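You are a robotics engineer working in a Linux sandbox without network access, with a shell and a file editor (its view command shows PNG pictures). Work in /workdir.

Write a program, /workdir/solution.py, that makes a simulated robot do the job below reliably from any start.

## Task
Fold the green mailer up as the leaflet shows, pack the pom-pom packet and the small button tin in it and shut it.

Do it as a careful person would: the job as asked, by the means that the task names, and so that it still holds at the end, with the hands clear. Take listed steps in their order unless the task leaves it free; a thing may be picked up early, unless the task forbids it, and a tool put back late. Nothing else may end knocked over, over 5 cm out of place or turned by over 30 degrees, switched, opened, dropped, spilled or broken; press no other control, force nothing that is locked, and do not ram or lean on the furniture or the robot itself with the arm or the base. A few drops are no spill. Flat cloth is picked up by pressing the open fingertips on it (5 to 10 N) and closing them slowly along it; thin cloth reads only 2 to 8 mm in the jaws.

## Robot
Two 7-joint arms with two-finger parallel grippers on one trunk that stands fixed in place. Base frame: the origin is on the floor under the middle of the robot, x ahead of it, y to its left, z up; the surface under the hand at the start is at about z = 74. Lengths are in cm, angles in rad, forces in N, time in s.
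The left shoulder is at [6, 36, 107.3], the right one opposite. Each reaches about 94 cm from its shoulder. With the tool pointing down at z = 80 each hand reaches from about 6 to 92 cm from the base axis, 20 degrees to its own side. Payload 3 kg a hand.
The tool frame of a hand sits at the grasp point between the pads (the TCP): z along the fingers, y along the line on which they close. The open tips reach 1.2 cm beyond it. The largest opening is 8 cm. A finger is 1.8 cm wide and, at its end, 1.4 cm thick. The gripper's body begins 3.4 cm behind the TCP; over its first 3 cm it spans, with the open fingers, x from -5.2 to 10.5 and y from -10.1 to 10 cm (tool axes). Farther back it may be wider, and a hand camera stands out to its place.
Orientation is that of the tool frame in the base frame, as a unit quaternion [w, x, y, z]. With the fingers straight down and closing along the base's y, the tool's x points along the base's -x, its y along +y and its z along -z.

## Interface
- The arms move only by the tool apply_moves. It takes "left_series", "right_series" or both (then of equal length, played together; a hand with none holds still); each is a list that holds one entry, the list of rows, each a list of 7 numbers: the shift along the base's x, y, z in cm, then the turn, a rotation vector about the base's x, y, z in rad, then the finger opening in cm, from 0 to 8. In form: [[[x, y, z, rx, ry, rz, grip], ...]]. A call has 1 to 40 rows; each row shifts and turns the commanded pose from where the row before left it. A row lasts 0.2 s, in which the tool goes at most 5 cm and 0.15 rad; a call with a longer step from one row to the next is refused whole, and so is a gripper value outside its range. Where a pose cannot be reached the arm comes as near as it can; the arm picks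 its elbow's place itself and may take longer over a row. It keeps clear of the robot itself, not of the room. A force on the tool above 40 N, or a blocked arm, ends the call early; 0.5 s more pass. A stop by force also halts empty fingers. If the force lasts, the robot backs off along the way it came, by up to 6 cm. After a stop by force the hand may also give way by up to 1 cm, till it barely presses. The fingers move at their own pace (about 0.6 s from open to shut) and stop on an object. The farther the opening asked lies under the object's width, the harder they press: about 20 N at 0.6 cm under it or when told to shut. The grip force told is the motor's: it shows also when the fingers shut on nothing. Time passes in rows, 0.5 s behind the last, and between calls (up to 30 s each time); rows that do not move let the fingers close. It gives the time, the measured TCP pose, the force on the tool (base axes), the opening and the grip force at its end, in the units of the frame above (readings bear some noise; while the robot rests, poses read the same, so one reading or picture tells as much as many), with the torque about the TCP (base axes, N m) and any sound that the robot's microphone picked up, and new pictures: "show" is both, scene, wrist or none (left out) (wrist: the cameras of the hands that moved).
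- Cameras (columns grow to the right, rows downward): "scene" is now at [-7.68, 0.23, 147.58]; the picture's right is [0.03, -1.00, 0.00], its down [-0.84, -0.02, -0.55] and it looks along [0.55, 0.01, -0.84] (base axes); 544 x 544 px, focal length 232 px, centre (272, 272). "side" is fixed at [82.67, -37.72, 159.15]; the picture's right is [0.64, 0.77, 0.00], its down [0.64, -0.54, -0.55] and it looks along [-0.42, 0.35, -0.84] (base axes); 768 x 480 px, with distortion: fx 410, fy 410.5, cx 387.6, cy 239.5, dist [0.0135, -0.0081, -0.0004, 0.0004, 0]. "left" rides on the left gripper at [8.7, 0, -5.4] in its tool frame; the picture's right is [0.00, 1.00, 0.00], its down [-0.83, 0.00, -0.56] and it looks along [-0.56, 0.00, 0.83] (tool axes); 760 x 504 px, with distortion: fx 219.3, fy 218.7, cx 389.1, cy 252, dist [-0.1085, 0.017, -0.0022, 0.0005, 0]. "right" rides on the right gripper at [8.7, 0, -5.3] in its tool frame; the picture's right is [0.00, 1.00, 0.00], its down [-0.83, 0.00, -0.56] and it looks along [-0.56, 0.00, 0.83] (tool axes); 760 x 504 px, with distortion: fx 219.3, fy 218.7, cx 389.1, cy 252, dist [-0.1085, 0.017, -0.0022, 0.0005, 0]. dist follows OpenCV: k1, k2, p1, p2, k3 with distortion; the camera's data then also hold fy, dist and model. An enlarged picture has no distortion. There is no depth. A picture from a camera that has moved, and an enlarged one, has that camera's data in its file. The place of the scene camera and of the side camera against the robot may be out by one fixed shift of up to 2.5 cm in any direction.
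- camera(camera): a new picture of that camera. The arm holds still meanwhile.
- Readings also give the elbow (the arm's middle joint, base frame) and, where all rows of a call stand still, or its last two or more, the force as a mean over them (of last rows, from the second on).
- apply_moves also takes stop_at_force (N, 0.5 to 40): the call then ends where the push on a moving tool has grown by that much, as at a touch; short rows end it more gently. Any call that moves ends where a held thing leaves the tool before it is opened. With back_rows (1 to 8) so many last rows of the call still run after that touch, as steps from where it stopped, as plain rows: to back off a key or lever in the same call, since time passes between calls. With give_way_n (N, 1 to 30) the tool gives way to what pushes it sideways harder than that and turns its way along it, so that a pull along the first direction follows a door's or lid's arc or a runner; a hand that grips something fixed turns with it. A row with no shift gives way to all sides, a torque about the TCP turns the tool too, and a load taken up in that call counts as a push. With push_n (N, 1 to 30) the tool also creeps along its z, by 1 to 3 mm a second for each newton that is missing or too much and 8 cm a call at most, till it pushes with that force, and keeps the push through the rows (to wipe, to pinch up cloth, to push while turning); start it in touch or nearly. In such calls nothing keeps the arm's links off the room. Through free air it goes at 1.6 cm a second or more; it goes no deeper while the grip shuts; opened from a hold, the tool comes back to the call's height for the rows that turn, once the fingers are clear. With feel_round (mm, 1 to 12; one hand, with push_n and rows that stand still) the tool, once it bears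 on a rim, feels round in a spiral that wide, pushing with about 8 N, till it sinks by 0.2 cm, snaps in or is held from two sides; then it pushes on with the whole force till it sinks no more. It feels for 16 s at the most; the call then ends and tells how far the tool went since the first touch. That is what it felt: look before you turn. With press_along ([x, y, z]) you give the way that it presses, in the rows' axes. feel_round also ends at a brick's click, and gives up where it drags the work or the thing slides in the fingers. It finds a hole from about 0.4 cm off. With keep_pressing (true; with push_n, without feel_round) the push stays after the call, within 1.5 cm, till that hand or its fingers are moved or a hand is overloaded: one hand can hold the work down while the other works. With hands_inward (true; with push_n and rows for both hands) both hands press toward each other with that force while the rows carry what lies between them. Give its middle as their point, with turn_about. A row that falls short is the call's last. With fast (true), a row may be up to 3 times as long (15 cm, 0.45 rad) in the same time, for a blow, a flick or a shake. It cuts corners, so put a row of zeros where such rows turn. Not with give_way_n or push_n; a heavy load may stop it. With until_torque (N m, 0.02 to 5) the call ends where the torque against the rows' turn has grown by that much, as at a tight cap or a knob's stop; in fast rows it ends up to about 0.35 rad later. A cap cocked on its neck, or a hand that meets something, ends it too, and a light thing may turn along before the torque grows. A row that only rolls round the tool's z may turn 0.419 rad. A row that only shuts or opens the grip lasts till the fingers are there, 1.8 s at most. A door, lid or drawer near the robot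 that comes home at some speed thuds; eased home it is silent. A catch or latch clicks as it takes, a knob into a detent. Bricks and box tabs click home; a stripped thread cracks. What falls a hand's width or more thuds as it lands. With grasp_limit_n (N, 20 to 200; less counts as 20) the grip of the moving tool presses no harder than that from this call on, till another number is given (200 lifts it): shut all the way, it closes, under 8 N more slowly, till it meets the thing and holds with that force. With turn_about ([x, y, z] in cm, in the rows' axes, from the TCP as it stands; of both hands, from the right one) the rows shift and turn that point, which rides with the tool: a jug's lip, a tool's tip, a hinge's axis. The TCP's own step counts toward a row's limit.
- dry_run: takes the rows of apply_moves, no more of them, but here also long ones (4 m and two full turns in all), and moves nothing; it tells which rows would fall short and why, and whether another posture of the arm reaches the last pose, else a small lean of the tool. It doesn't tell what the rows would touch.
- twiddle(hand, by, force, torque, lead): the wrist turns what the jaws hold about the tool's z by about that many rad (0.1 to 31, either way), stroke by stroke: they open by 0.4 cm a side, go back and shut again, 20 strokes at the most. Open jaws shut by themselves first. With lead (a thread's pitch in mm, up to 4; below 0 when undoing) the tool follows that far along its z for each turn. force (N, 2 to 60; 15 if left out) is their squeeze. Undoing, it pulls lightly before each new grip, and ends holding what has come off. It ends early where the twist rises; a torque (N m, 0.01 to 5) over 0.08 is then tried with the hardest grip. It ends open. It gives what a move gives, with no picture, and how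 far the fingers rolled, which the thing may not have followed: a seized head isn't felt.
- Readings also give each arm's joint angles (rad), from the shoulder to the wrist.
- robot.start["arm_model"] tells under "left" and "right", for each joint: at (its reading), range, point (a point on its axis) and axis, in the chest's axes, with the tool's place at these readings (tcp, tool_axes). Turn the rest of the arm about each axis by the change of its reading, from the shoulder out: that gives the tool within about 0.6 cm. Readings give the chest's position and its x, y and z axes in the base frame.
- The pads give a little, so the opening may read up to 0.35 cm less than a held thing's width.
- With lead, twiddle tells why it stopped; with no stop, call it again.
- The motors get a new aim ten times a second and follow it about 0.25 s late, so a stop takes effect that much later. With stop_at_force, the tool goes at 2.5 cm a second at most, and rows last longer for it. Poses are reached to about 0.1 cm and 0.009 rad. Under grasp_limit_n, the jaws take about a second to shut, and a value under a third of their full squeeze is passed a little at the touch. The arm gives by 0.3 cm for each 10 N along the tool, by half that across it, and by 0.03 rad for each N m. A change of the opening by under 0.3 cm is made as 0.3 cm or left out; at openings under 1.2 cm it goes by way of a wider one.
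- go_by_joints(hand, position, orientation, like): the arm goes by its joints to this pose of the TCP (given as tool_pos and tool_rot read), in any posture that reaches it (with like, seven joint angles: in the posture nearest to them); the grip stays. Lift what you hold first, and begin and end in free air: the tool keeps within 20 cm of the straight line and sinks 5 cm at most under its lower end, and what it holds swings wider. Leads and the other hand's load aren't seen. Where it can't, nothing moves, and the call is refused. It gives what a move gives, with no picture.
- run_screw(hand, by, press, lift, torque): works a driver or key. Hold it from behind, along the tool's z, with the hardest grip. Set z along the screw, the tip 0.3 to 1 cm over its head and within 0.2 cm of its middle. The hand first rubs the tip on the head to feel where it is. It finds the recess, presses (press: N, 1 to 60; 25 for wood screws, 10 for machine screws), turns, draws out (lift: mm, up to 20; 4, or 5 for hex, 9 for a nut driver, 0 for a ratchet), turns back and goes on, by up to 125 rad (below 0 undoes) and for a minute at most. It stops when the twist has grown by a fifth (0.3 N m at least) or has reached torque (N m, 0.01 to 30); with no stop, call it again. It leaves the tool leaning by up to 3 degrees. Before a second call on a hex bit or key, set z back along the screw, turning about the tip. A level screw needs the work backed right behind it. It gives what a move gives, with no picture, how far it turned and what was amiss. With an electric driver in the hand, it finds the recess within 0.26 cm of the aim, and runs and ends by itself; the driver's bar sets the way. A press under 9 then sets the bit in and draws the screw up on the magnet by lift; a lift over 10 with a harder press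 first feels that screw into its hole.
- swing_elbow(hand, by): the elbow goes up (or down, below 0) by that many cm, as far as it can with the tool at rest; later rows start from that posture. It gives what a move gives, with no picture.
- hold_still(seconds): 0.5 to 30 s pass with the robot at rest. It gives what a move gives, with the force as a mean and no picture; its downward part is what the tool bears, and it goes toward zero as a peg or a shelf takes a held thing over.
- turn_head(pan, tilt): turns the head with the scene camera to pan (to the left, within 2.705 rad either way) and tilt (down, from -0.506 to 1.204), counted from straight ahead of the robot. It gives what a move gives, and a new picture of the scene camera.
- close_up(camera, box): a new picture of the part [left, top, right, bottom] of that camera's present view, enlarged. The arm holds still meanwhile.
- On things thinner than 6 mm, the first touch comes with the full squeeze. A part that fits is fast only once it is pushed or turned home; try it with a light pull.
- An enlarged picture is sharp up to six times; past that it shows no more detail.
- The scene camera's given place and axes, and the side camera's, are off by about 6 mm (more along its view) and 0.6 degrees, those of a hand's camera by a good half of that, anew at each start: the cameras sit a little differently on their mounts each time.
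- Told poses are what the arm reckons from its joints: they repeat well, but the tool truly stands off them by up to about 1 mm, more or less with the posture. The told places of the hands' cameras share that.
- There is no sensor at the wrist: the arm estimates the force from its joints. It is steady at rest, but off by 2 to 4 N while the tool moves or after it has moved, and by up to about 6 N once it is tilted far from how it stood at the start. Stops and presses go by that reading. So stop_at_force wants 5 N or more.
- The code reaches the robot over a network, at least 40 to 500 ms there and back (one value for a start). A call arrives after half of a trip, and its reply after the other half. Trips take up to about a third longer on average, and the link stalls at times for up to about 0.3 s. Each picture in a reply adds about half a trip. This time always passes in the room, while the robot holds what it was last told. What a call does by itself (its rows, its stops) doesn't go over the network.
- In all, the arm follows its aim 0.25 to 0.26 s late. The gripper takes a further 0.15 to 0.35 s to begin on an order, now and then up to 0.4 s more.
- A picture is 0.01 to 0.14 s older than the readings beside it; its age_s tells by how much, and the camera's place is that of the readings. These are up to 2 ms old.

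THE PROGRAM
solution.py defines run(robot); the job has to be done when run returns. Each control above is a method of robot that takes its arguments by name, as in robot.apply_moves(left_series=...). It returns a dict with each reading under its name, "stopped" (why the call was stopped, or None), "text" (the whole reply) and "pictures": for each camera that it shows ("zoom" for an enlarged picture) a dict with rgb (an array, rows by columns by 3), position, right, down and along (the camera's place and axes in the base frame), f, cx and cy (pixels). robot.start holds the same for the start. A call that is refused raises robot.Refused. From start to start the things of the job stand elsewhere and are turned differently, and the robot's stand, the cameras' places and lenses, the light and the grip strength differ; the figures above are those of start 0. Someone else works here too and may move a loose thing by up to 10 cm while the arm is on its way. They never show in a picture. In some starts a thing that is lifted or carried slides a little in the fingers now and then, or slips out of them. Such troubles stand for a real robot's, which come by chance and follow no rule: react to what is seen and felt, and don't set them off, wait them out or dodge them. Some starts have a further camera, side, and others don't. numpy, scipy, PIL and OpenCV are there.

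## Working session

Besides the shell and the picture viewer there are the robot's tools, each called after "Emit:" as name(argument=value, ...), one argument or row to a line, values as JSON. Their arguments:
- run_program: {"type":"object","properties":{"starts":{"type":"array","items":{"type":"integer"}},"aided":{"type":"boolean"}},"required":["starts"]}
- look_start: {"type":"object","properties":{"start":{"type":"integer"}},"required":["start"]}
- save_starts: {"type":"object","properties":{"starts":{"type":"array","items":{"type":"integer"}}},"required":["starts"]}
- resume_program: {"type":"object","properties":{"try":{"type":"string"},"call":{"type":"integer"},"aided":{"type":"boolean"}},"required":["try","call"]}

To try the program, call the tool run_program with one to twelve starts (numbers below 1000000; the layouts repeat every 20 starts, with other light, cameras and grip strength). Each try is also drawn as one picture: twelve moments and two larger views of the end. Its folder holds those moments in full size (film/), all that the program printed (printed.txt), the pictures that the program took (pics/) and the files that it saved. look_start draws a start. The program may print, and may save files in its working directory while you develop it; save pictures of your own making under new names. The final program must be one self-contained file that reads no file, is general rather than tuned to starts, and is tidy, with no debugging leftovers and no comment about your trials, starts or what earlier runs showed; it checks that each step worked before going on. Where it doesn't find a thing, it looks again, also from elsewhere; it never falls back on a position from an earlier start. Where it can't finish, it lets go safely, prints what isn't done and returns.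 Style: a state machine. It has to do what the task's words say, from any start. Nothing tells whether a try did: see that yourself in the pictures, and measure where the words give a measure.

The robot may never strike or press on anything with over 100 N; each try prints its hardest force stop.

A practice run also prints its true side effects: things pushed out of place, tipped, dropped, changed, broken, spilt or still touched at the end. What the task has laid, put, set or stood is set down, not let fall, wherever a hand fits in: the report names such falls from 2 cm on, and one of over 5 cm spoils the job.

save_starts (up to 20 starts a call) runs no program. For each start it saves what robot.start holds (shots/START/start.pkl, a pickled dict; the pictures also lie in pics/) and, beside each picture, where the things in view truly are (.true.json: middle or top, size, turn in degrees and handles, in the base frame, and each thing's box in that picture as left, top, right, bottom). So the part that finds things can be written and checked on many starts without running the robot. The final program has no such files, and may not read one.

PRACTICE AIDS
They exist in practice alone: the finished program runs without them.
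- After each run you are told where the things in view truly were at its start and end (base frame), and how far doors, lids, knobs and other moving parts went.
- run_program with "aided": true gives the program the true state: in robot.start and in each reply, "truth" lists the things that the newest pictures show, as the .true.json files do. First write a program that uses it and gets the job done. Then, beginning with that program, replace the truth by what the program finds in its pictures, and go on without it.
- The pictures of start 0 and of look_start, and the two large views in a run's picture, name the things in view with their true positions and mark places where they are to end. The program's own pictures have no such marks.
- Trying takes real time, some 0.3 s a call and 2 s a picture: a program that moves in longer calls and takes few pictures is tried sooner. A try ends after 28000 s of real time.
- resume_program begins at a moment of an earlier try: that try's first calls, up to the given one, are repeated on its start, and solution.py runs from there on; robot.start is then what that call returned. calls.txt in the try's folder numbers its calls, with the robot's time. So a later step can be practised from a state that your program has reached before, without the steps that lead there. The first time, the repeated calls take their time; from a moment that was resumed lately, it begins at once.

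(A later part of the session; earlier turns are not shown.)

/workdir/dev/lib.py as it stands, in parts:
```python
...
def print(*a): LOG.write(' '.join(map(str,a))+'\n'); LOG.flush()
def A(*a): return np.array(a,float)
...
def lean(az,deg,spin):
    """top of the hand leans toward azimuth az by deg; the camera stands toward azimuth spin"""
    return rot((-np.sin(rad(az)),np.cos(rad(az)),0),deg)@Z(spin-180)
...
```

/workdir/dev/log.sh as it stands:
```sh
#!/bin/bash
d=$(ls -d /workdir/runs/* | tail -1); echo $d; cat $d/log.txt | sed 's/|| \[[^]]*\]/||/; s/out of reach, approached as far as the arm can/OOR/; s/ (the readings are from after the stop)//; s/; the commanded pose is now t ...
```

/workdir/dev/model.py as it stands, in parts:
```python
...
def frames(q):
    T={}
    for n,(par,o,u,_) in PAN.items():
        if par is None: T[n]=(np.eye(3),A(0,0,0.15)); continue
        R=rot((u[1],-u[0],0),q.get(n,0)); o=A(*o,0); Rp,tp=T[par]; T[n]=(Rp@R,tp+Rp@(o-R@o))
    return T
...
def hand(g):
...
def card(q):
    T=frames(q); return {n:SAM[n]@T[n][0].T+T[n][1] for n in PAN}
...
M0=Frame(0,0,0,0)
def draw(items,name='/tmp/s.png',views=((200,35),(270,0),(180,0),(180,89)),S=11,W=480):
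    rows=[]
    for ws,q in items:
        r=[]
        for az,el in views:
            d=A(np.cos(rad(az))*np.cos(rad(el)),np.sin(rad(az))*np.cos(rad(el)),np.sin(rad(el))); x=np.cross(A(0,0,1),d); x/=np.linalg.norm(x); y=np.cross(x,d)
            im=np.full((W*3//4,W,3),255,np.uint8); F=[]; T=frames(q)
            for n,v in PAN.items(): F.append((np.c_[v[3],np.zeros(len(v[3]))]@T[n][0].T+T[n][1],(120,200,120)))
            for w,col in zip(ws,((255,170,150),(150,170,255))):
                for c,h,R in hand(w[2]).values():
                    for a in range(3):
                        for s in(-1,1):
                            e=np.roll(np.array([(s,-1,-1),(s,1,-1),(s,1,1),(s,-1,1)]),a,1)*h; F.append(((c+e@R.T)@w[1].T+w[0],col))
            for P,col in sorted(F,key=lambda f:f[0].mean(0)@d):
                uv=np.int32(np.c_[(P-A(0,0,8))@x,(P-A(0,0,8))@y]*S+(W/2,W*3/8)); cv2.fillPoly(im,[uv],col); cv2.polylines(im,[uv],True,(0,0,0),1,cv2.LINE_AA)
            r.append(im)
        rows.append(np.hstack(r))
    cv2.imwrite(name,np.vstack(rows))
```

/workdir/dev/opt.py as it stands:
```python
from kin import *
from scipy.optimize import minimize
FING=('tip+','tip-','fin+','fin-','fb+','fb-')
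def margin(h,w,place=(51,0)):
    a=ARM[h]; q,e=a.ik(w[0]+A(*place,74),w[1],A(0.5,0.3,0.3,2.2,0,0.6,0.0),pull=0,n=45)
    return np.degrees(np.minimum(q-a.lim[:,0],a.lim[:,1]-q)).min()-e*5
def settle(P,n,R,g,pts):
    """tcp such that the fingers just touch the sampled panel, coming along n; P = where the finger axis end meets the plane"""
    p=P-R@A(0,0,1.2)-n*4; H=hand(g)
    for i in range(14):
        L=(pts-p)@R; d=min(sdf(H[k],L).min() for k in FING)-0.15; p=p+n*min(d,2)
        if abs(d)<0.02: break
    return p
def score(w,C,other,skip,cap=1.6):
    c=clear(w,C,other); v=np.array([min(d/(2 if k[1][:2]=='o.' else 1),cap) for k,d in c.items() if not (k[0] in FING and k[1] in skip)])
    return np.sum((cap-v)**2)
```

```bash
cd /workdir; ls runs/028_start15/pics/*png | xargs -n1 basename | tr '\n' ' '; cat > dev/crop.py <<'E'
import sys,cv2,glob,numpy as np
run=sorted(glob.glob('/workdir/runs/*'))[-1] if sys.argv[1]=='-' else glob.glob(f'/workdir/runs/{sys.argv[1]}*')[0]
x0,y0,x1,y1,S=map(float,sys.argv[2].split(',')); f=sorted(glob.glob(run+'/pics/*scene.png')); I=[]
for i in sys.argv[3:]:
    a=cv2.resize(cv2.imread(f[int(i)])[int(y0):int(y1),int(x0):int(x1)],None,fx=S,fy=S,interpolation=cv2.INTER_CUBIC); cv2.putText(a,f[int(i)][-13:-10],(4,16),0,0.5,(0,0,255),2); I.append(a)
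n=min(len(I),max(1,1700//I[0].shape[1])); I+=[I[0]*0]*(-len(I)%n)
cv2.imwrite('/tmp/s.png',np.vstack([np.hstack(I[i:i+n]) for i in range(0,len(I),n)]))
E
python3 dev/crop.py - 190,170,370,320,3 11 13 14; grep -n "" runs/028_start15/calls.txt | awk '$2>185 && $2<205'
```

```text
000_left.png 000_right.png 000_scene.png 000_side.png 001_scene.png 026_scene.png 051_scene.png 070_scene.png 076_scene.png 105_scene.png 109_scene.png 110_scene.png 111_scene.png 112_scene.png 113_scene.png 118_scene.png 119_scene.png 123_scene.png 124_scene.png 129_scene.png 145_scene.png 149_scene.png 150_scene.png 154_scene.png 160_scene.png 165_scene.png 168_scene.png 170_scene.png 171_scene.png 172_scene.png 173_scene.png 177_left.png 177_scene.png 181_scene.png 93:93 189.9 s hold_still
94:94 194.6 s apply_moves
95:95 198.1 s apply_moves
96:96 198.2 s camera
97:97 198.4 s camera
98:98 200.6 s apply_moves
99:99 203.4 s go_by_joints
100:100 204.8 s apply_moves
```

View /tmp/s.png

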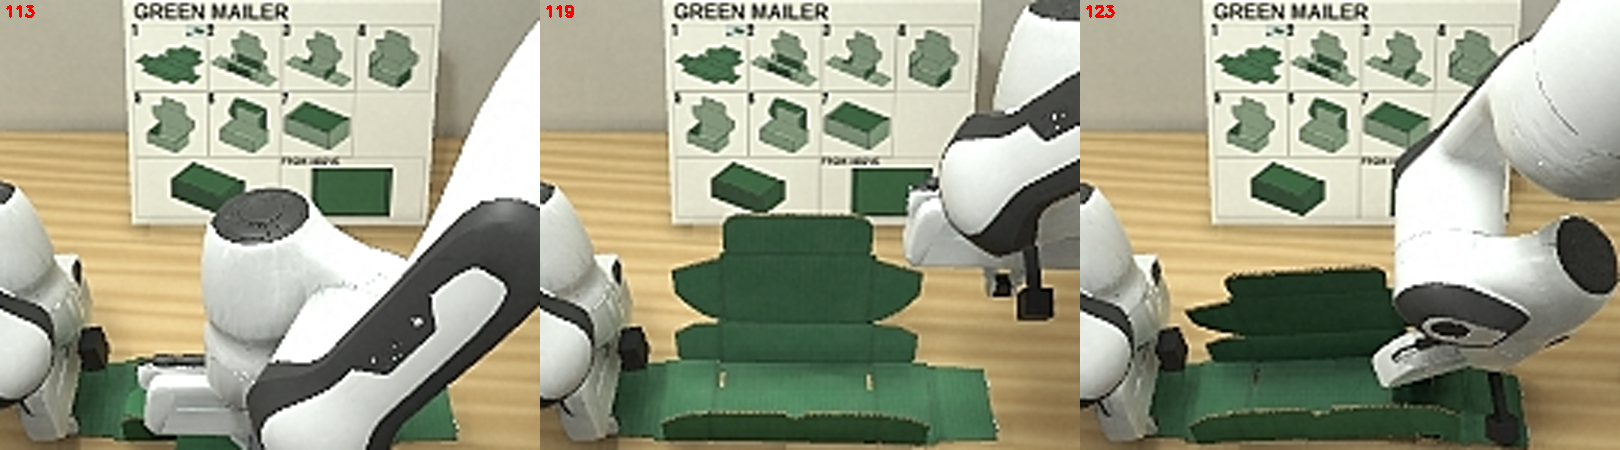

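```bash
cd /workdir
cat > dev/dp.py <<'E'
from opt import *
from multiprocessing import Pool
import itertools
def pts(q,keys,skip=()):
    C=card(q); P=np.vstack([C[k] for k in keys if k not in skip]); _,i=np.unique(np.round(P/0.45),axis=0,return_index=True); return P[i]
def gaps(w,P,Pf):
    """P: everything but the pushed panel; Pf: the pushed panel (fingers may touch it)"""
    p,R,g=w; H=hand(g); L=(P-p)@R; Lf=(Pf-p)@R; o=[]
    for k,B in H.items():
        c,h,Rb=B; d=min(sdf(B,L).min()-0.15,(p+R@c)[2]-np.abs((R@Rb)[2])@h-0.3)
        if k not in FING: d=min(d,sdf(B,Lf).min()-0.15)
        o.append((d,k))
    return o
def path(costs,Rs,wt):
    Q=Rot.from_matrix(np.array(Rs)).as_quat(); D=np.degrees(2*np.arccos(np.clip(np.abs(Q@Q.T),0,1))); D=wt*(D/20)**2+1e3*(D>38)
    c=costs[0]; back=[]
    for k in costs[1:]: t=c[:,None]+D; back.append(t.argmin(0)); c=t.min(0)+k
    i=[int(c.argmin())]
    for bk in back[::-1]: i.append(int(bk[i[-1]]))
    return i[::-1]
E
cat > /tmp/t.py <<'E'
from dp import *
O=[(0,0,sp) for sp in range(0,241,15)]+[(az,le,sp) for az in range(45,211,15) for le in(12,24,36,48,60) for sp in range(0,241,15)]
Rs=[lean(*o) for o in O]; E=(0,20,40,60,80,100,120,140); keys=[k for k in PAN if k[0]!='R']
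RH=((4.6,2.6),(4.6,3.6),(4.0,4.0),(4.0,3.0))
def job(e):
    nom=80+np.interp(e,(0,20,60,90,140),(0,11,6,0,-7)); q=dict(front=83,back=nom,Lbe=e,Lfe=88); C=card(q); T=frames(q)['Lbe']; n=T[0]@A(0,0,1)
    P=np.vstack([pts(dict(q,back=bk,lid=l),keys if bk<nom else ('lid','tuck','Lw','back'),('Lbe',)) for bk,l in((nom-3,0),(nom+5,6))]); P=P[(P[:,1]>-8)]; Pf=pts(q,['Lbe']); out=[]
    for R in Rs:
        best=(1e3,)
        for r,h in RH:
            if 70<e<130 and r>4.1: continue
            p=settle(T[0]@A(5.65+h,8.99+r,0)+T[1],n,R,0,Pf); g=gaps((p,R,0),P,Pf)
            c=sum(max(0,(1.8 if k not in FING else 0.8)-d)**2 for d,k in g)
            best=min(best,(c,r,h,tuple(p),min(x for x in g if x[1] not in FING)))
            if c>9: break
        if best[0]<3: m=margin('left',(np.array(best[3]),R)); best=(best[0]+max(0,18-m)**2*0.003,)+best[1:]+(m,)
        out.append(best)
    return out
with Pool(4) as p: res=p.map(job,E)
pickle.dump(res,open('/tmp/res.pkl','wb'))
for wt in(0.05,0.3):
  for e,r,i in zip(E,res,path([np.array([x[0] for x in r]) for r in res],Rs,wt)):
    x=r[i]; print(e,O[i],round(x[0],2),x[1:3],np.array(x[3])+Rs[i]@A(0,0,1.2),round(x[4][0],1),x[4][1],int(x[-1]) if len(x)>5 else '')
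E
time OMP_NUM_THREADS=1 dev/py /tmp/t.py
```

```text
0 (75, 36, 105) 4.43 (4.6, 2.6) [ 7.83 13.59  2.41] 0.3 black 
20 (90, 36, 120) 4.66 (4.6, 2.6) [ 5.64 13.9   2.75] 0.4 black 
40 (120, 36, 150) 2.54 (4.6, 2.6) [ 4.1  13.64  2.79] 0.4 black 15
60 (120, 36, 180) 1.4 (4.6, 3.6) [ 2.8  12.81  3.96] 1.0 black 12
80 (165, 36, 180) 0.99 (4.0, 4.0) [ 2.6  11.38  4.62] 1.6 cam 1
100 (180, 24, 165) 0.54 (4.0, 4.0) [2.29 9.98 4.91] 1.1 black 26
120 (135, 36, 150) 0.61 (4.0, 4.0) [2.64 8.13 5.04] 1.6 black 4
140 (210, 24, 165) 2.35 (4.6, 3.6) [2.89 6.33 4.76] 0.4 cam 46
0 (75, 36, 105) 4.43 (4.6, 2.6) [ 7.83 13.59  2.41] 0.3 black 
20 (90, 36, 120) 4.66 (4.6, 2.6) [ 5.64 13.9   2.75] 0.4 black 
40 (120, 36, 150) 2.54 (4.6, 2.6) [ 4.1  13.64  2.79] 0.4 black 15
60 (120, 36, 180) 1.4 (4.6, 3.6) [ 2.8  12.81  3.96] 1.0 black 12
80 (165, 36, 180) 0.99 (4.0, 4.0) [ 2.6  11.38  4.62] 1.6 cam 1
100 (180, 24, 165) 0.54 (4.0, 4.0) [2.29 9.98 4.91] 1.1 black 26
120 (195, 24, 165) 1.22 (4.0, 4.0) [2.43 8.5  5.09] 0.8 cam 39
140 (210, 24, 165) 2.35 (4.6, 3.6) [2.89 6.33 4.76] 0.4 cam 46
real	0m40.964s
user	1m20.083s
sys	0m0.198s
```

```bash
cd /workdir; ls; wc -l dev/*.py
```

```text
__pycache__
dev
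pics
runs
shots
solution.py
start0
    7 dev/crop.py
   20 dev/dp.py
   12 dev/geo.py
   84 dev/kin.py
  183 dev/lib.py
   90 dev/model.py
   16 dev/opt.py
   16 dev/sheet.py
   82 dev/steps.py
  510 total
```

```bash
cd /workdir; cat dev/lib.py; cat dev/steps.py
```

```text
import numpy as np, cv2, json, time
from scipy.spatial.transform import Rotation as Rot
np.set_printoptions(precision=2, suppress=True, linewidth=160)
HANDS=('left','right')
rad=np.radians
LOG=open('log.txt' if __name__!='lib' else '/dev/stdout','w')
def print(*a): LOG.write(' '.join(map(str,a))+'\n'); LOG.flush()
def A(*a): return np.array(a,float)
def rot(axis,deg):
    a={'x':(1,0,0),'y':(0,1,0),'z':(0,0,1)}[axis] if isinstance(axis,str) else axis
    a=np.array(a,float); return Rot.from_rotvec(a/np.linalg.norm(a)*rad(deg)).as_matrix()
DOWN=np.diag([-1.,1,-1])
def qmat(q): return Rot.from_quat([q[1],q[2],q[3],q[0]]).as_matrix()
def rvec(R): return Rot.from_matrix(R).as_rotvec()
SHORT={'left lid wing':'Lw','right lid wing':'Rw','tuck flap':'tuck','lid':'lid','back wall':'back','front wall':'front','left back ear':'Lbe','right back ear':'Rbe','left front ear':'Lfe','right front ear':'Rfe','left outer wall':'Lo','right outer wall':'Ro','left wall top':'Lt','right wall top':'Rt','left inner wall':'Li','right inner wall':'Ri'}
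class Bot:
    def __init__(s,robot):
        s.r=robot; s.last=robot.start; s.cmd={}; s.grip={}; s.T={}; s.seen(robot.start)
        for h in HANDS: s.sync(h); s.grip[h]=float(np.clip(round(s.last[h+'_opening'],1),0,8))
    def seen(s,r):
        s.fresh={}
        for t in r.get('truth') or []: s.T[t['name']]=t; s.fresh[t['name']]=t
    def pose(s,h): return np.array(s.last[h+'_tool_pos'],float), qmat(s.last[h+'_tool_rot'])
    def sync(s,h): s.cmd[h]=s.pose(h)
    def force(s,h): return np.array(s.last[h+'_contact_force'])
    def plan(s,h,w,v,wv):
        p,R=s.cmd[h]; g=s.grip[h]; out=[]
        return out
    def go(s,left=None,right=None,v=3.0,w=0.14,tag=None,**kw):
        """each: list of (p,R,g) waypoints (None keeps)"""
        W={h:(x if isinstance(x,list) else [x]) for h,x in (('left',left),('right',right)) if x is not None}
        n=max(len(x) for x in W.values())
        cur={h:(s.cmd[h][0],s.cmd[h][1],s.grip[h]) for h in W}
        rows={h:[] for h in W}; poses={h:[] for h in W}
        for i in range(n):
            tg={}; k=1
            for h in W:
                x=W[h][min(i,len(W[h])-1)]; x=tuple(x)+(None,)*(3-len(x))
                tg[h]=tuple(c if a is None else a for a,c in zip(x,cur[h]))
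                k=max(k,int(np.ceil(np.linalg.norm(tg[h][0]-cur[h][0])/v-1e-6)),int(np.ceil(np.linalg.norm(rvec(tg[h][1]@cur[h][1].T))/w-1e-6)))
            for h in W:
                dp=(tg[h][0]-cur[h][0])/k; dr=rvec(tg[h][1]@cur[h][1].T)/k
                for j in range(k):
                    rows[h].append([*map(float,dp),*map(float,dr),float(tg[h][2])])
                    poses[h].append((cur[h][0]+dp*(j+1),Rot.from_rotvec(dr*(j+1)).as_matrix()@cur[h][1],tg[h][2]))
                cur[h]=tg[h]
        N=len(next(iter(rows.values())))
        for a in range(0,N,40):
            r=s.r.apply_moves(**{h+'_series':[rows[h][a:a+40]] for h in W},**kw); s.last=r; s.seen(r)
            for h in W:
                p,R,g=poses[h][min(a+40,N)-1]; s.cmd[h]=(p,R); s.grip[h]=g
            ex=[l for l in r['text'].split('\n') if not l.startswith(('time_s','left_','right_','chest','head','left joints','right joints','stops so far'))]
            if ex and not r['stopped']: print('  NOTE',tag,' / '.join(ex)[:300])
            for h in W:
                if h+' hand out of reach' in r['text']: s.sync(h)
            if r['stopped']:
                print('  STOP',tag,r['stopped'][:200])
                for h in (HANDS if 'limit' in r['stopped'] else W): s.sync(h)
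                break
        if tag is not None: s.rep(tag,W)
        return r
    def rep(s,tag,hs=HANDS):
        o=f"[{tag}] t={s.last['time_s']:.0f}"
        for h in hs:
            p,R=s.pose(h); e=np.degrees(np.linalg.norm(rvec(R@s.cmd[h][1].T)))
            d=p-s.cmd[h][0]; o+=f" |{h[0]} "+(f"ERR={d} {e:.0f}d " if np.linalg.norm(d)>0.25 or e>1.5 else "")+"F=%.0f,%.0f,%.0f"%tuple(s.force(h))+(f" g={s.last[h+'_opening']}" if abs(s.last[h+'_opening']-s.grip[h])>0.12 else "")
        if s.joints:
            for h in hs: o+=f" {h[0]}q="+str([int(x) for x in np.degrees(s.last[h+'_joint angles'])]).replace(' ','')
        snd=[l for l in s.last['text'].split('\n') if 'sound' in l.lower() or 'hear' in l.lower()]
        print(o,*snd,s.angs())
    def angs(s):
        m=s.fresh.get('green mailer'); o=f"|| {m['centre']} {m['yaw']:.0f} {m['tilt']} " if m else '|| '
        return o+' '.join(f"{k}={s.fresh['green mailer '+n]['now']:.0f}" for n,k in SHORT.items() if 'green mailer '+n in s.fresh and (abs(s.fresh['green mailer '+n]['now'])>0.7 or k in s.watch))
    watch=(); joints=False
    def ang(s): print(s.angs())
    def cam(s,c):
        r=s.r.camera(camera=c); s.seen(r); return r['pictures'][c]
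    def wait(s,t,tag=None):
        r=s.r.hold_still(seconds=t); s.last=r; s.seen(r)
        if tag: s.rep(tag)
    def zoom(s,c,P,half,name=None):
        """half: cm at the point"""
        if not hasattr(s,'cams'): s.cams={}
        if c in('left','right') or c not in s.cams: s.cams[c]=s.cam(c)
        p=s.cams[c]; u,v=project(p,np.array([P]))[0]; h=half*p['f']/((np.array(P)-p['position'])@p['along'])
        H,W=p['rgb'].shape[:2]; hx=h*W/H
        u=np.clip(u,hx,W-hx); v=np.clip(v,h,H-h)
        r=s.r.close_up(camera=c,box=[int(u-hx),int(v-h),int(u+hx),int(v+h)]); s.seen(r)
        return r['pictures']['zoom']
def project(p,P):
    d=np.asarray(P,float)-p['position']; z=d@p['along']; x=d@p['right']/z; y=d@p['down']/z
    if 'dist' in p:
        k1,k2,p1,p2,k3=p['dist']; r2=x*x+y*y; k=1+r2*(k1+r2*(k2+r2*k3))
        x,y=x*k+2*p1*x*y+p2*(r2+2*x*x),y*k+p1*(r2+2*y*y)+2*p2*x*y
    return np.stack([p['cx']+p['f']*x,p['cy']+p.get('fy',p['f'])*y],-1)
class Frame:
    def __init__(s,x,y,deg,z=74.0): s.o=A(x,y,z); s.R=rot('z',deg); s.deg=deg
    def p(s,*a): return s.o+s.R@np.array(a[0] if len(a)==1 else a,float)
    def loc(s,p): return s.R.T@(np.array(p)-s.o)
    def at(s,pt,R,tip=(0,0,1.2),g=None):
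        """pose that puts the tool point tip at pt (frame coords), R in frame coords"""
        R=s.R@R; return (s.p(pt)-R@np.array(tip,float),R,g)
def truth_frame(b):
    m=b.T['green mailer']; P=[];Q=[]
    return Frame(m['centre'][0],m['centre'][1],m['yaw']+90)

def unproject(p,uv,z):
    uv=np.atleast_2d(np.array(uv,float)); x=(uv[:,0]-p['cx'])/p['f']; y=(uv[:,1]-p['cy'])/p.get('fy',p['f'])
    if 'dist' in p:
        q=cv2.undistortPointsIter(np.stack([x,y],-1)[:,None],np.eye(3),np.array(p['dist'],float),None,None,(3,40,1e-7))[:,0]; x,y=q.T
    d=p['along']+x[:,None]*p['right']+y[:,None]*p['down']
    return p['position']+d*((z-p['position'][2])/d[:,2])[:,None]
def loadpic(f):
    p={k:(np.array(v) if isinstance(v,list) else v) for k,v in json.load(open(f[:-3]+'json')).items()}; p['rgb']=cv2.imread(f)[...,::-1].copy(); return p

def lowest(R,g):
    P=np.array([(x,s*(g/2+y),z) for x,z in((-.9,1.0),(.9,1.0),(-.7,1.2),(.7,1.2)) for y in(0,1.45) for s in(-1,1)]); return (P@R.T)[:,2].min()
Z=lambda d: rot('z',d)@DOWN
def cs(a): return np.cos(rad(a)),np.sin(rad(a))
PIV={'front wall':(-5.65,0),'back wall':(5.65,0),'left outer wall':(0,9.32),'right outer wall':(0,-9.32)}
def look(b,tag=None):
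    b.cam('scene'); m=b.T['green mailer']; P=[(0,0)]; Q=[m['centre'][:2]]
    for k,v in PIV.items():
        if 'green mailer '+k in b.fresh: P.append(v); Q.append(b.fresh['green mailer '+k]['pivot'][:2])
    P=np.array(P,float)@A(1,0)+1j*(np.array(P,float)@A(0,1)); Q=np.array(Q)@A(1,0)+1j*(np.array(Q)@A(0,1))
    r=np.exp(1j*rad(m['yaw']+90))*6+((Q-Q.mean())*np.conj(P-P.mean())).sum(); r/=abs(r); o=Q.mean()-r*P.mean()
    M=Frame(o.real,o.imag,np.degrees(np.angle(r)))
    if tag: print(f'<{tag}>',M.o[:2],round(M.deg,1),b.angs())
    return M
def now(b,k): return b.T['green mailer '+{v:n for n,v in SHORT.items()}[k]]['now']
def tipz(b,h,g=0):
    p,R=b.pose(h); return p[2]+lowest(R,g)
def up(w,dz): return (w[0]+A(0,0,dz),)+tuple(w[1:])
def level(b,h,w,z,g=0,n=3):
    """bring the lowest point of the fingers to height z; returns the offset needed"""
    dz=z-(w[0][2]+lowest(w[1],g))
    b.go(**{h:up(w,dz+0.3)},v=0.4); dz+=z+0.3-tipz(b,h,g); o=[]
    for i in range(n):
        b.go(**{h:up(w,dz)},v=0.1); e=z-tipz(b,h,g); o.append(round(float(e),2))
        if abs(e)<0.035: break
        dz+=e*0.8
    return dz,o
def corner_lift(b,h,M,hinge,u,L,spin,d,amax,side=0,key=None,gap=0.12,inset=1.5,holder=None):
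    """hinge point, outward dir u, edge at hinge+L*u+side*v"""
    u=A(*u,0); v=np.cross(A(0,0,1),u); R=Z(spin); O=A(*hinge,0)+side*v
    tip=max([A(x,y,1.2) for x in(-.9,.9) for y in(-1.45,1.45)],key=lambda t:-(R@t)@u)
    def at(a,r,z=0): c,s=cs(a); return M.at(O+r*c*u+A(0,0,r*s+z),R,tip=tip,g=0)
    b.go(**{h:[at(0,L-inset-1.5,4),at(0,L-inset-1.5,0.9)]},v=2); b.go(**{h:at(0,L-inset-1.5,0.1)},v=0.2); zc=tipz(b,h)
    b.go(**{h:[at(0,L-inset-1.5,1),at(0,L+0.6,1)]},v=1)
    dz,o=level(b,h,at(0,L+0.6),zc-0.3+gap)
    b.go(**{h:at(0,L,dz)},v=0.15); p,Rh=b.cmd[holder]; b.go(**{h:at(0,L-d,dz),holder:(p+0.16*M.R@u,Rh)},v=0.12); print(b.force(holder),'  zc',round(zc-74,2),'errs',o,'z',round(tipz(b,h)-zc+0.3,2),'F',b.force(h))
    o=[]
    for aa in ([2,4,6,9,12,15,18,21,24],[27,30,33,amax]):
        b.go(**{h:[at(x,L-d*np.interp(x,(0,10,25,amax),(1,1.1,1.1,0.7)),dz) for x in aa]},v=0.4); o.append((int(now(b,key)),int(b.force(h)@(M.R@u)),b.force(holder)))
    b.wait(4); b.rep('lifted '+str(o),[h])
    b.go(**{h:[at(amax*0.8,L-0.2,dz),at(amax*0.6,L+1,dz),at(amax*0.6,L+1,dz+2)],holder:(p,Rh)},v=0.6)
def lean(az,deg,spin):
    """top of the hand leans toward azimuth az by deg; the camera stands toward azimuth spin"""
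    return rot((-np.sin(rad(az)),np.cos(rad(az)),0),deg)@Z(spin-180)
HAND={1:'left',-1:'right'}
def pinch_wp(M,s,z=4.4,g=None,y=6.6,x=-5.65):
    return M.at((x,s*y,z),lean(s*90,28,s*90),g=g)
def ear_wp(M,s,end,e,z=3.6,r=3.9,back=0):
    """end=+1 back ear, -1 front ear"""
    c,sn=cs(e); u=A(-end*sn,s*c,0); n=A(-end*c,-s*sn,0)
    if end>0: sp=np.interp(e,(0,20,100,150),(90,100,160,170)); R=lean(s*np.interp(e,(0,20,100,150),(90,100,140,150)),np.interp(e,(0,30,100),(42,40,27)),s*sp)
    else: R=lean(s*100,15,s*165)
    P=np.array([(x,y,zz) for x in(-.9,.9) for y in(-1.45,1.45) for zz in(0,-1.0)])@R.T
    return M.at(A(5.65*end,8.99*s,z)+r*u-((P@n).max()+0.15+back)*n,R,g=0)
M0=Frame(0,0,0,0)
def give(R,F):
    """how far the arm yields under the force F"""
    return R@(A(0.02,0.02,0.032)*(R.T@F))
def press(b,h,w,F,n=3):
    """w: pose just touching; F: wanted force on the tool (base axes)"""
    b.go(**{h:up(w,0.8)},v=1.5); b.wait(0.5); f0=b.force(h); p=w[0]-0.75*give(w[1],F); o=[]
    b.go(**{h:[w,(p,w[1])]},v=0.2)
    for i in range(n):
        e=F-(b.force(h)-f0); o.append(b.force(h)-f0)
        if np.abs(e).max()<2: break
        p=p-0.8*give(w[1],e); b.go(**{h:(p,w[1])},v=0.15)
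    print('  press',*[np.round(x) for x in o],'moved',p-w[0])
    return f0
NOM=[0.5,0.3,0.2,2.2,0,0.8,0.4]
def home(b,h,w,like=None):
    q=Rot.from_matrix(w[1]).as_quat()
    r=b.r.go_by_joints(hand=h,position=list(map(float,w[0])),orientation=[float(q[3]),*map(float,q[:3])],like=NOM if like is None else [float(x) for x in rad(like)]); b.last=r; b.seen(r); b.sync(h); b.rep('home',[h]) if b.joints else 0
def park(M,s,g=None): return M.at((0,s*20,18),DOWN if 0 else lean(0,0,180),g=g)
def front_wall(b):
    M=look(b,'start'); RH=rot('y',38)@DOWN
    for gap in (0.06,0.05,0.04,0.04):
        b.go(left=M.at((0.5,-1,5),RH,g=8),right=M.at((-11,-4,8),Z(45),g=0))
        press(b,'left',M.at((0.5,-1,0.8),RH),A(0,0,28))
        corner_lift(b,'right',M,(-5.65,0),(-1,0),6.22,45,0.7,36,side=3,key='front',inset=0.5,gap=gap,holder='left')
        b.go(left=M.at((0.5,-1,1.3),RH),v=0.5); M=look(b)
        if now(b,'front')>8: break
    def at(a,r=5.1):
        c,s=cs(a); return M.at((-5.65-r*c-0.15*s,-3,0.15+r*s-0.15*c),rot('y',np.interp(a,(90,145),(-15,-30)))@DOWN,tip=(-0.8,0,1.15))
    b.go(left=M.at((3.7,3,1.3),RH),right=up(at(6,7.2),1.5)); press(b,'left',M.at((3.7,3,0.8),RH),A(0,0,22)); b.go(right=at(6,7.2),v=0.4)
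    b.go(right=[at(12,5.8),at(20,5.3)]+[at(a) for a in range(30,141,10)]+[at(146)],v=0.6); b.wait(6,'held')
    b.go(right=[at(a) for a in range(140,69,-10)]+[up(at(60,7),5)],v=1)
    b.go(left=M.at((3.7,3,1.3),RH),v=0.5); b.go(left=[M.at((6,3,12),RH),park(M,1)],right=park(M,-1)); home(b,'right',park(M,-1))
def pinch(b,M,s):
    h=HAND[s]
    b.go(**{h:[up(pinch_wp(M,s,g=4,x=-6.1),6),pinch_wp(M,s,g=4,x=-6.1)]},v=2)
    b.go(**{h:pinch_wp(M,s,g=1.2,x=-5.8)}); b.go(**{h:pinch_wp(M,s,g=0)},tag='pinch')
def unpinch(b,M,s):
    h=HAND[s]; b.go(**{h:pinch_wp(M,s,g=3)}); b.go(**{h:[up(pinch_wp(M,s,g=3),6),park(M,s)]})
def drag(b,M,s,N):
    k=8; W=[pinch_wp(Frame(*(M.o[:2]+(N.o-M.o)[:2]*i/k),M.deg+(N.deg-M.deg)*i/k),s) for i in range(k+1)]
    b.go(**{HAND[s]:[up(w,0.2) for w in W]+[W[-1]]},v=1.5,w=0.08,tag='drag')
def hold_side(b,M,s):
    h=HAND[s]; R=lean(s*90,10,s*90)
    b.go(**{h:M.at((0,s*22,14),R,g=8)}); home(b,h,M.at((0,s*20.3,7),R),[-20,30,30,141,-30,12,-55]); press(b,h,M.at((0,s*20.3,0.45),R),A(0,0,15))
def unhold(b,M,s):
    h=HAND[s]; p,R=b.pose(h); b.go(**{h:(p+A(0,0,0.6),R)},v=0.4); b.go(**{h:[(p+A(0,s*2,10),R),park(M,s)]})
def back_wall(b):
    M=look(b,'front done'); pinch(b,M,-1); drag(b,M,-1,Frame(49,0,0)); M=look(b,'dragged')
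    RH=rot('y',38)@DOWN
    b.go(left=[M.at((10,4,8),RH,g=8),M.at((10,4,1.6),RH)]); press(b,'left',M.at((10,4,0.8),RH),A(0,0,16))
    def at(a):
        c,s=cs(a); Rb=rot('y',a*0.4); H=pinch_wp(M0,-1)
        return (M.p(A(5.65-11.3*c,0,11.3*s)+Rb@(H[0]-A(-5.65,0,0))),M.R@Rb@H[1])
    b.go(right=[at(a) for a in range(0,66,5)],v=1,tag='tilt'); b.wait(5); b.go(right=[at(a) for a in range(65,34,-5)],v=1)
    b.go(left=M.at((10,4,1.3),RH),v=0.5); b.go(left=[M.at((15,5,10),RH),M.at((14,22,16),RH),park(M,1)])
    b.go(right=[at(a) for a in range(35,-1,-5)],v=1,tag='down'); hold_side(b,M,1); unpinch(b,M,-1)
    M=look(b,'back set')
    def at(a,r=21.6):
        c,s=cs(a); return M.at((5.65+r*c+0.15*s,0,0.15+r*s-0.15*c),rot('y',np.interp(a,(20,90,150),(-5,15,0)))@DOWN,tip=(0.8,0,1.15),g=0)
    a0=now(b,'back')
    b.go(right=M.at((10,-10,22),DOWN,g=0)); home(b,'right',up(at(a0,24.5),4),[20,65,18,41,-20,75,32])
    b.go(right=at(a0-4,24.5),v=2)
    for A0,A1 in ((a0-3,60),(60,100),(100,135),(135,148),(148,156)):
        b.go(right=[at(a,np.interp(a,(a0,55,100,150),(22.7,22.2,21.2,21))) for a in np.linspace(A0,A1,6)],v=1.2,tag=f'back {A1}',show='scene')
    b.wait(6,'held')
    b.go(right=[at(a) for a in range(150,69,-10)]+[up(at(70),4)],v=2)
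    b.go(right=[M.at((12,-22,28),DOWN),park(M,-1)]); look(b,'back done')
EARS={1:[(7.5,13.2,3.8,65,44,95),(6.1,13.6,3.9,98,45,135),(4.5,13.4,3.8,114,41,155),(3.0,12.5,4.1,120,37,155),(1.6,10.7,4.3,140,26,155),(1.5,8.3,4.4,154,23,176),(2.2,6.5,4.5,158,24,188),(3.2,5.5,4.6,158,26,192)],
-1:[(-6.9,12.4,3.9,100,8,170),(-5.7,12.6,3.8,100,8,170),(-4.7,12.7,3.9,100,8,170),(-3.4,12.3,3.9,100,8,170),(-2.0,10.7,3.9,100,10,170),(-1.5,8.6,3.9,100,12,170),(-2.0,6.9,3.9,100,14,170),(-2.8,6.1,3.9,100,14,170)]}
def pose(M,s,k,d=(0,0,0),g=0): return M.at((k[0]+d[0],s*(k[1]+d[1]),k[2]+d[2]),lean(s*k[3],k[4],s*k[5]),g=g)
def ears(b,M,s):
    h=HAND[s]; K=EARS[1]
    b.go(**{h:M.at((3,s*25,15),lean(0,0,s*130),g=0)}); home(b,h,pose(M,s,K[0],(1.5,6,5)),[15,39,-3,110,55,59,-114]); b.go(**{h:[pose(M,s,K[0],(1.5,4,1)),pose(M,s,K[0],(1.5,0,0))]})
    b.go(**{h:[pose(M,s,k) for k in K[:5]]},v=0.7,w=0.1,tag='be90',show='scene'); b.go(**{h:[pose(M,s,k) for k in K[5:]]},v=0.6,w=0.1,show='scene'); b.wait(5,'be')
    b.go(**{h:[pose(M,s,k) for k in K[6:2:-1]]},v=1.2); K2=EARS[-1]
    b.go(**{h:[pose(M,s,K[3],(-2,2,6)),pose(M,s,K2[0],(-1.2,0,6)),pose(M,s,K2[0],(-1.2,0,0))]},v=2); K=K2
    b.go(**{h:[pose(M,s,k) for k in K]},v=0.7,w=0.1,show='scene'); b.wait(5,'fe')
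    b.go(**{h:[pose(M,s,k) for k in K[6:2:-1]]},v=1.2); b.go(**{h:[pose(M,s,K[3],(0,1,6)),park(M,s)]},tag='ears done')
def pinch2(b,M,s):
    h=HAND[s]; home(b,h,up(pinch_wp(M,s,x=-6.1),7),[-30,38,47,142,-48,3,-34]); pinch(b,M,s)
def side(b,M,s):
    h=HAND[s]; o=HAND[-s]; R=lean(0,0,180); g=4.5; X=-1
    def P(y,z,g=g): return M.at((X,s*(y+g/2+1.45),z),R,g=g)
    def arc(a): c,sn=cs(a); return P(9.32+13.2*c+0.15*sn-0.35,max(0.8,13.2*sn-1.0))
    def roll(f,r):
        c,sn=cs(f); c2,s2=cs(f/2); return P(9.32-0.68*s2-r*sn+0.15*c,6.46+0.68*c2+r*c+0.15*sn)
    H=pinch_wp(M,-s)
    b.go(**{h:P(24,10)}); home(b,h,P(24,6),[-15,25,30,140,-20,20,30]); b.go(**{h:P(24,0.8),o:up(H,2.2)},v=1,tag='lifted',show='scene')
    b.go(**{h:P(22.1,0.8)},v=0.4,tag='touch')
    b.go(**{h:[arc(a) for a in (10,15,20,25)],o:[up(H,z) for z in(1.6,0.8,0,-0.2)]},v=0.4,tag='25',show='scene')
    b.go(**{h:[arc(a) for a in range(30,91,5)]},v=0.8,tag='90',show='scene')
    b.go(**{h:[roll(f,np.interp(f,(0,90),(5.1,4.6))) for f in range(10,91,10)]},v=0.6,tag='roll',show='scene')
    b.go(**{h:[P(3.9,5.5),P(3.9,4),P(4.0,2.6)]},v=0.5,tag='down',show='scene')
    for gg in(3.5,2.5,1.5,0.3): b.go(**{h:M.at((X,s*(9.55-max(gg,1.1)/2),2.6),R,g=gg)},v=0.15,tag=f'g{gg}',show='both' if gg<1 else 'none')
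    b.wait(2,'shut'); b.go(**{h:M.at((X,s*9,2.6),R,g=3)}); b.go(**{h:[M.at((X,s*9,10),R),park(M,s)]}); look(b,'side done')
```

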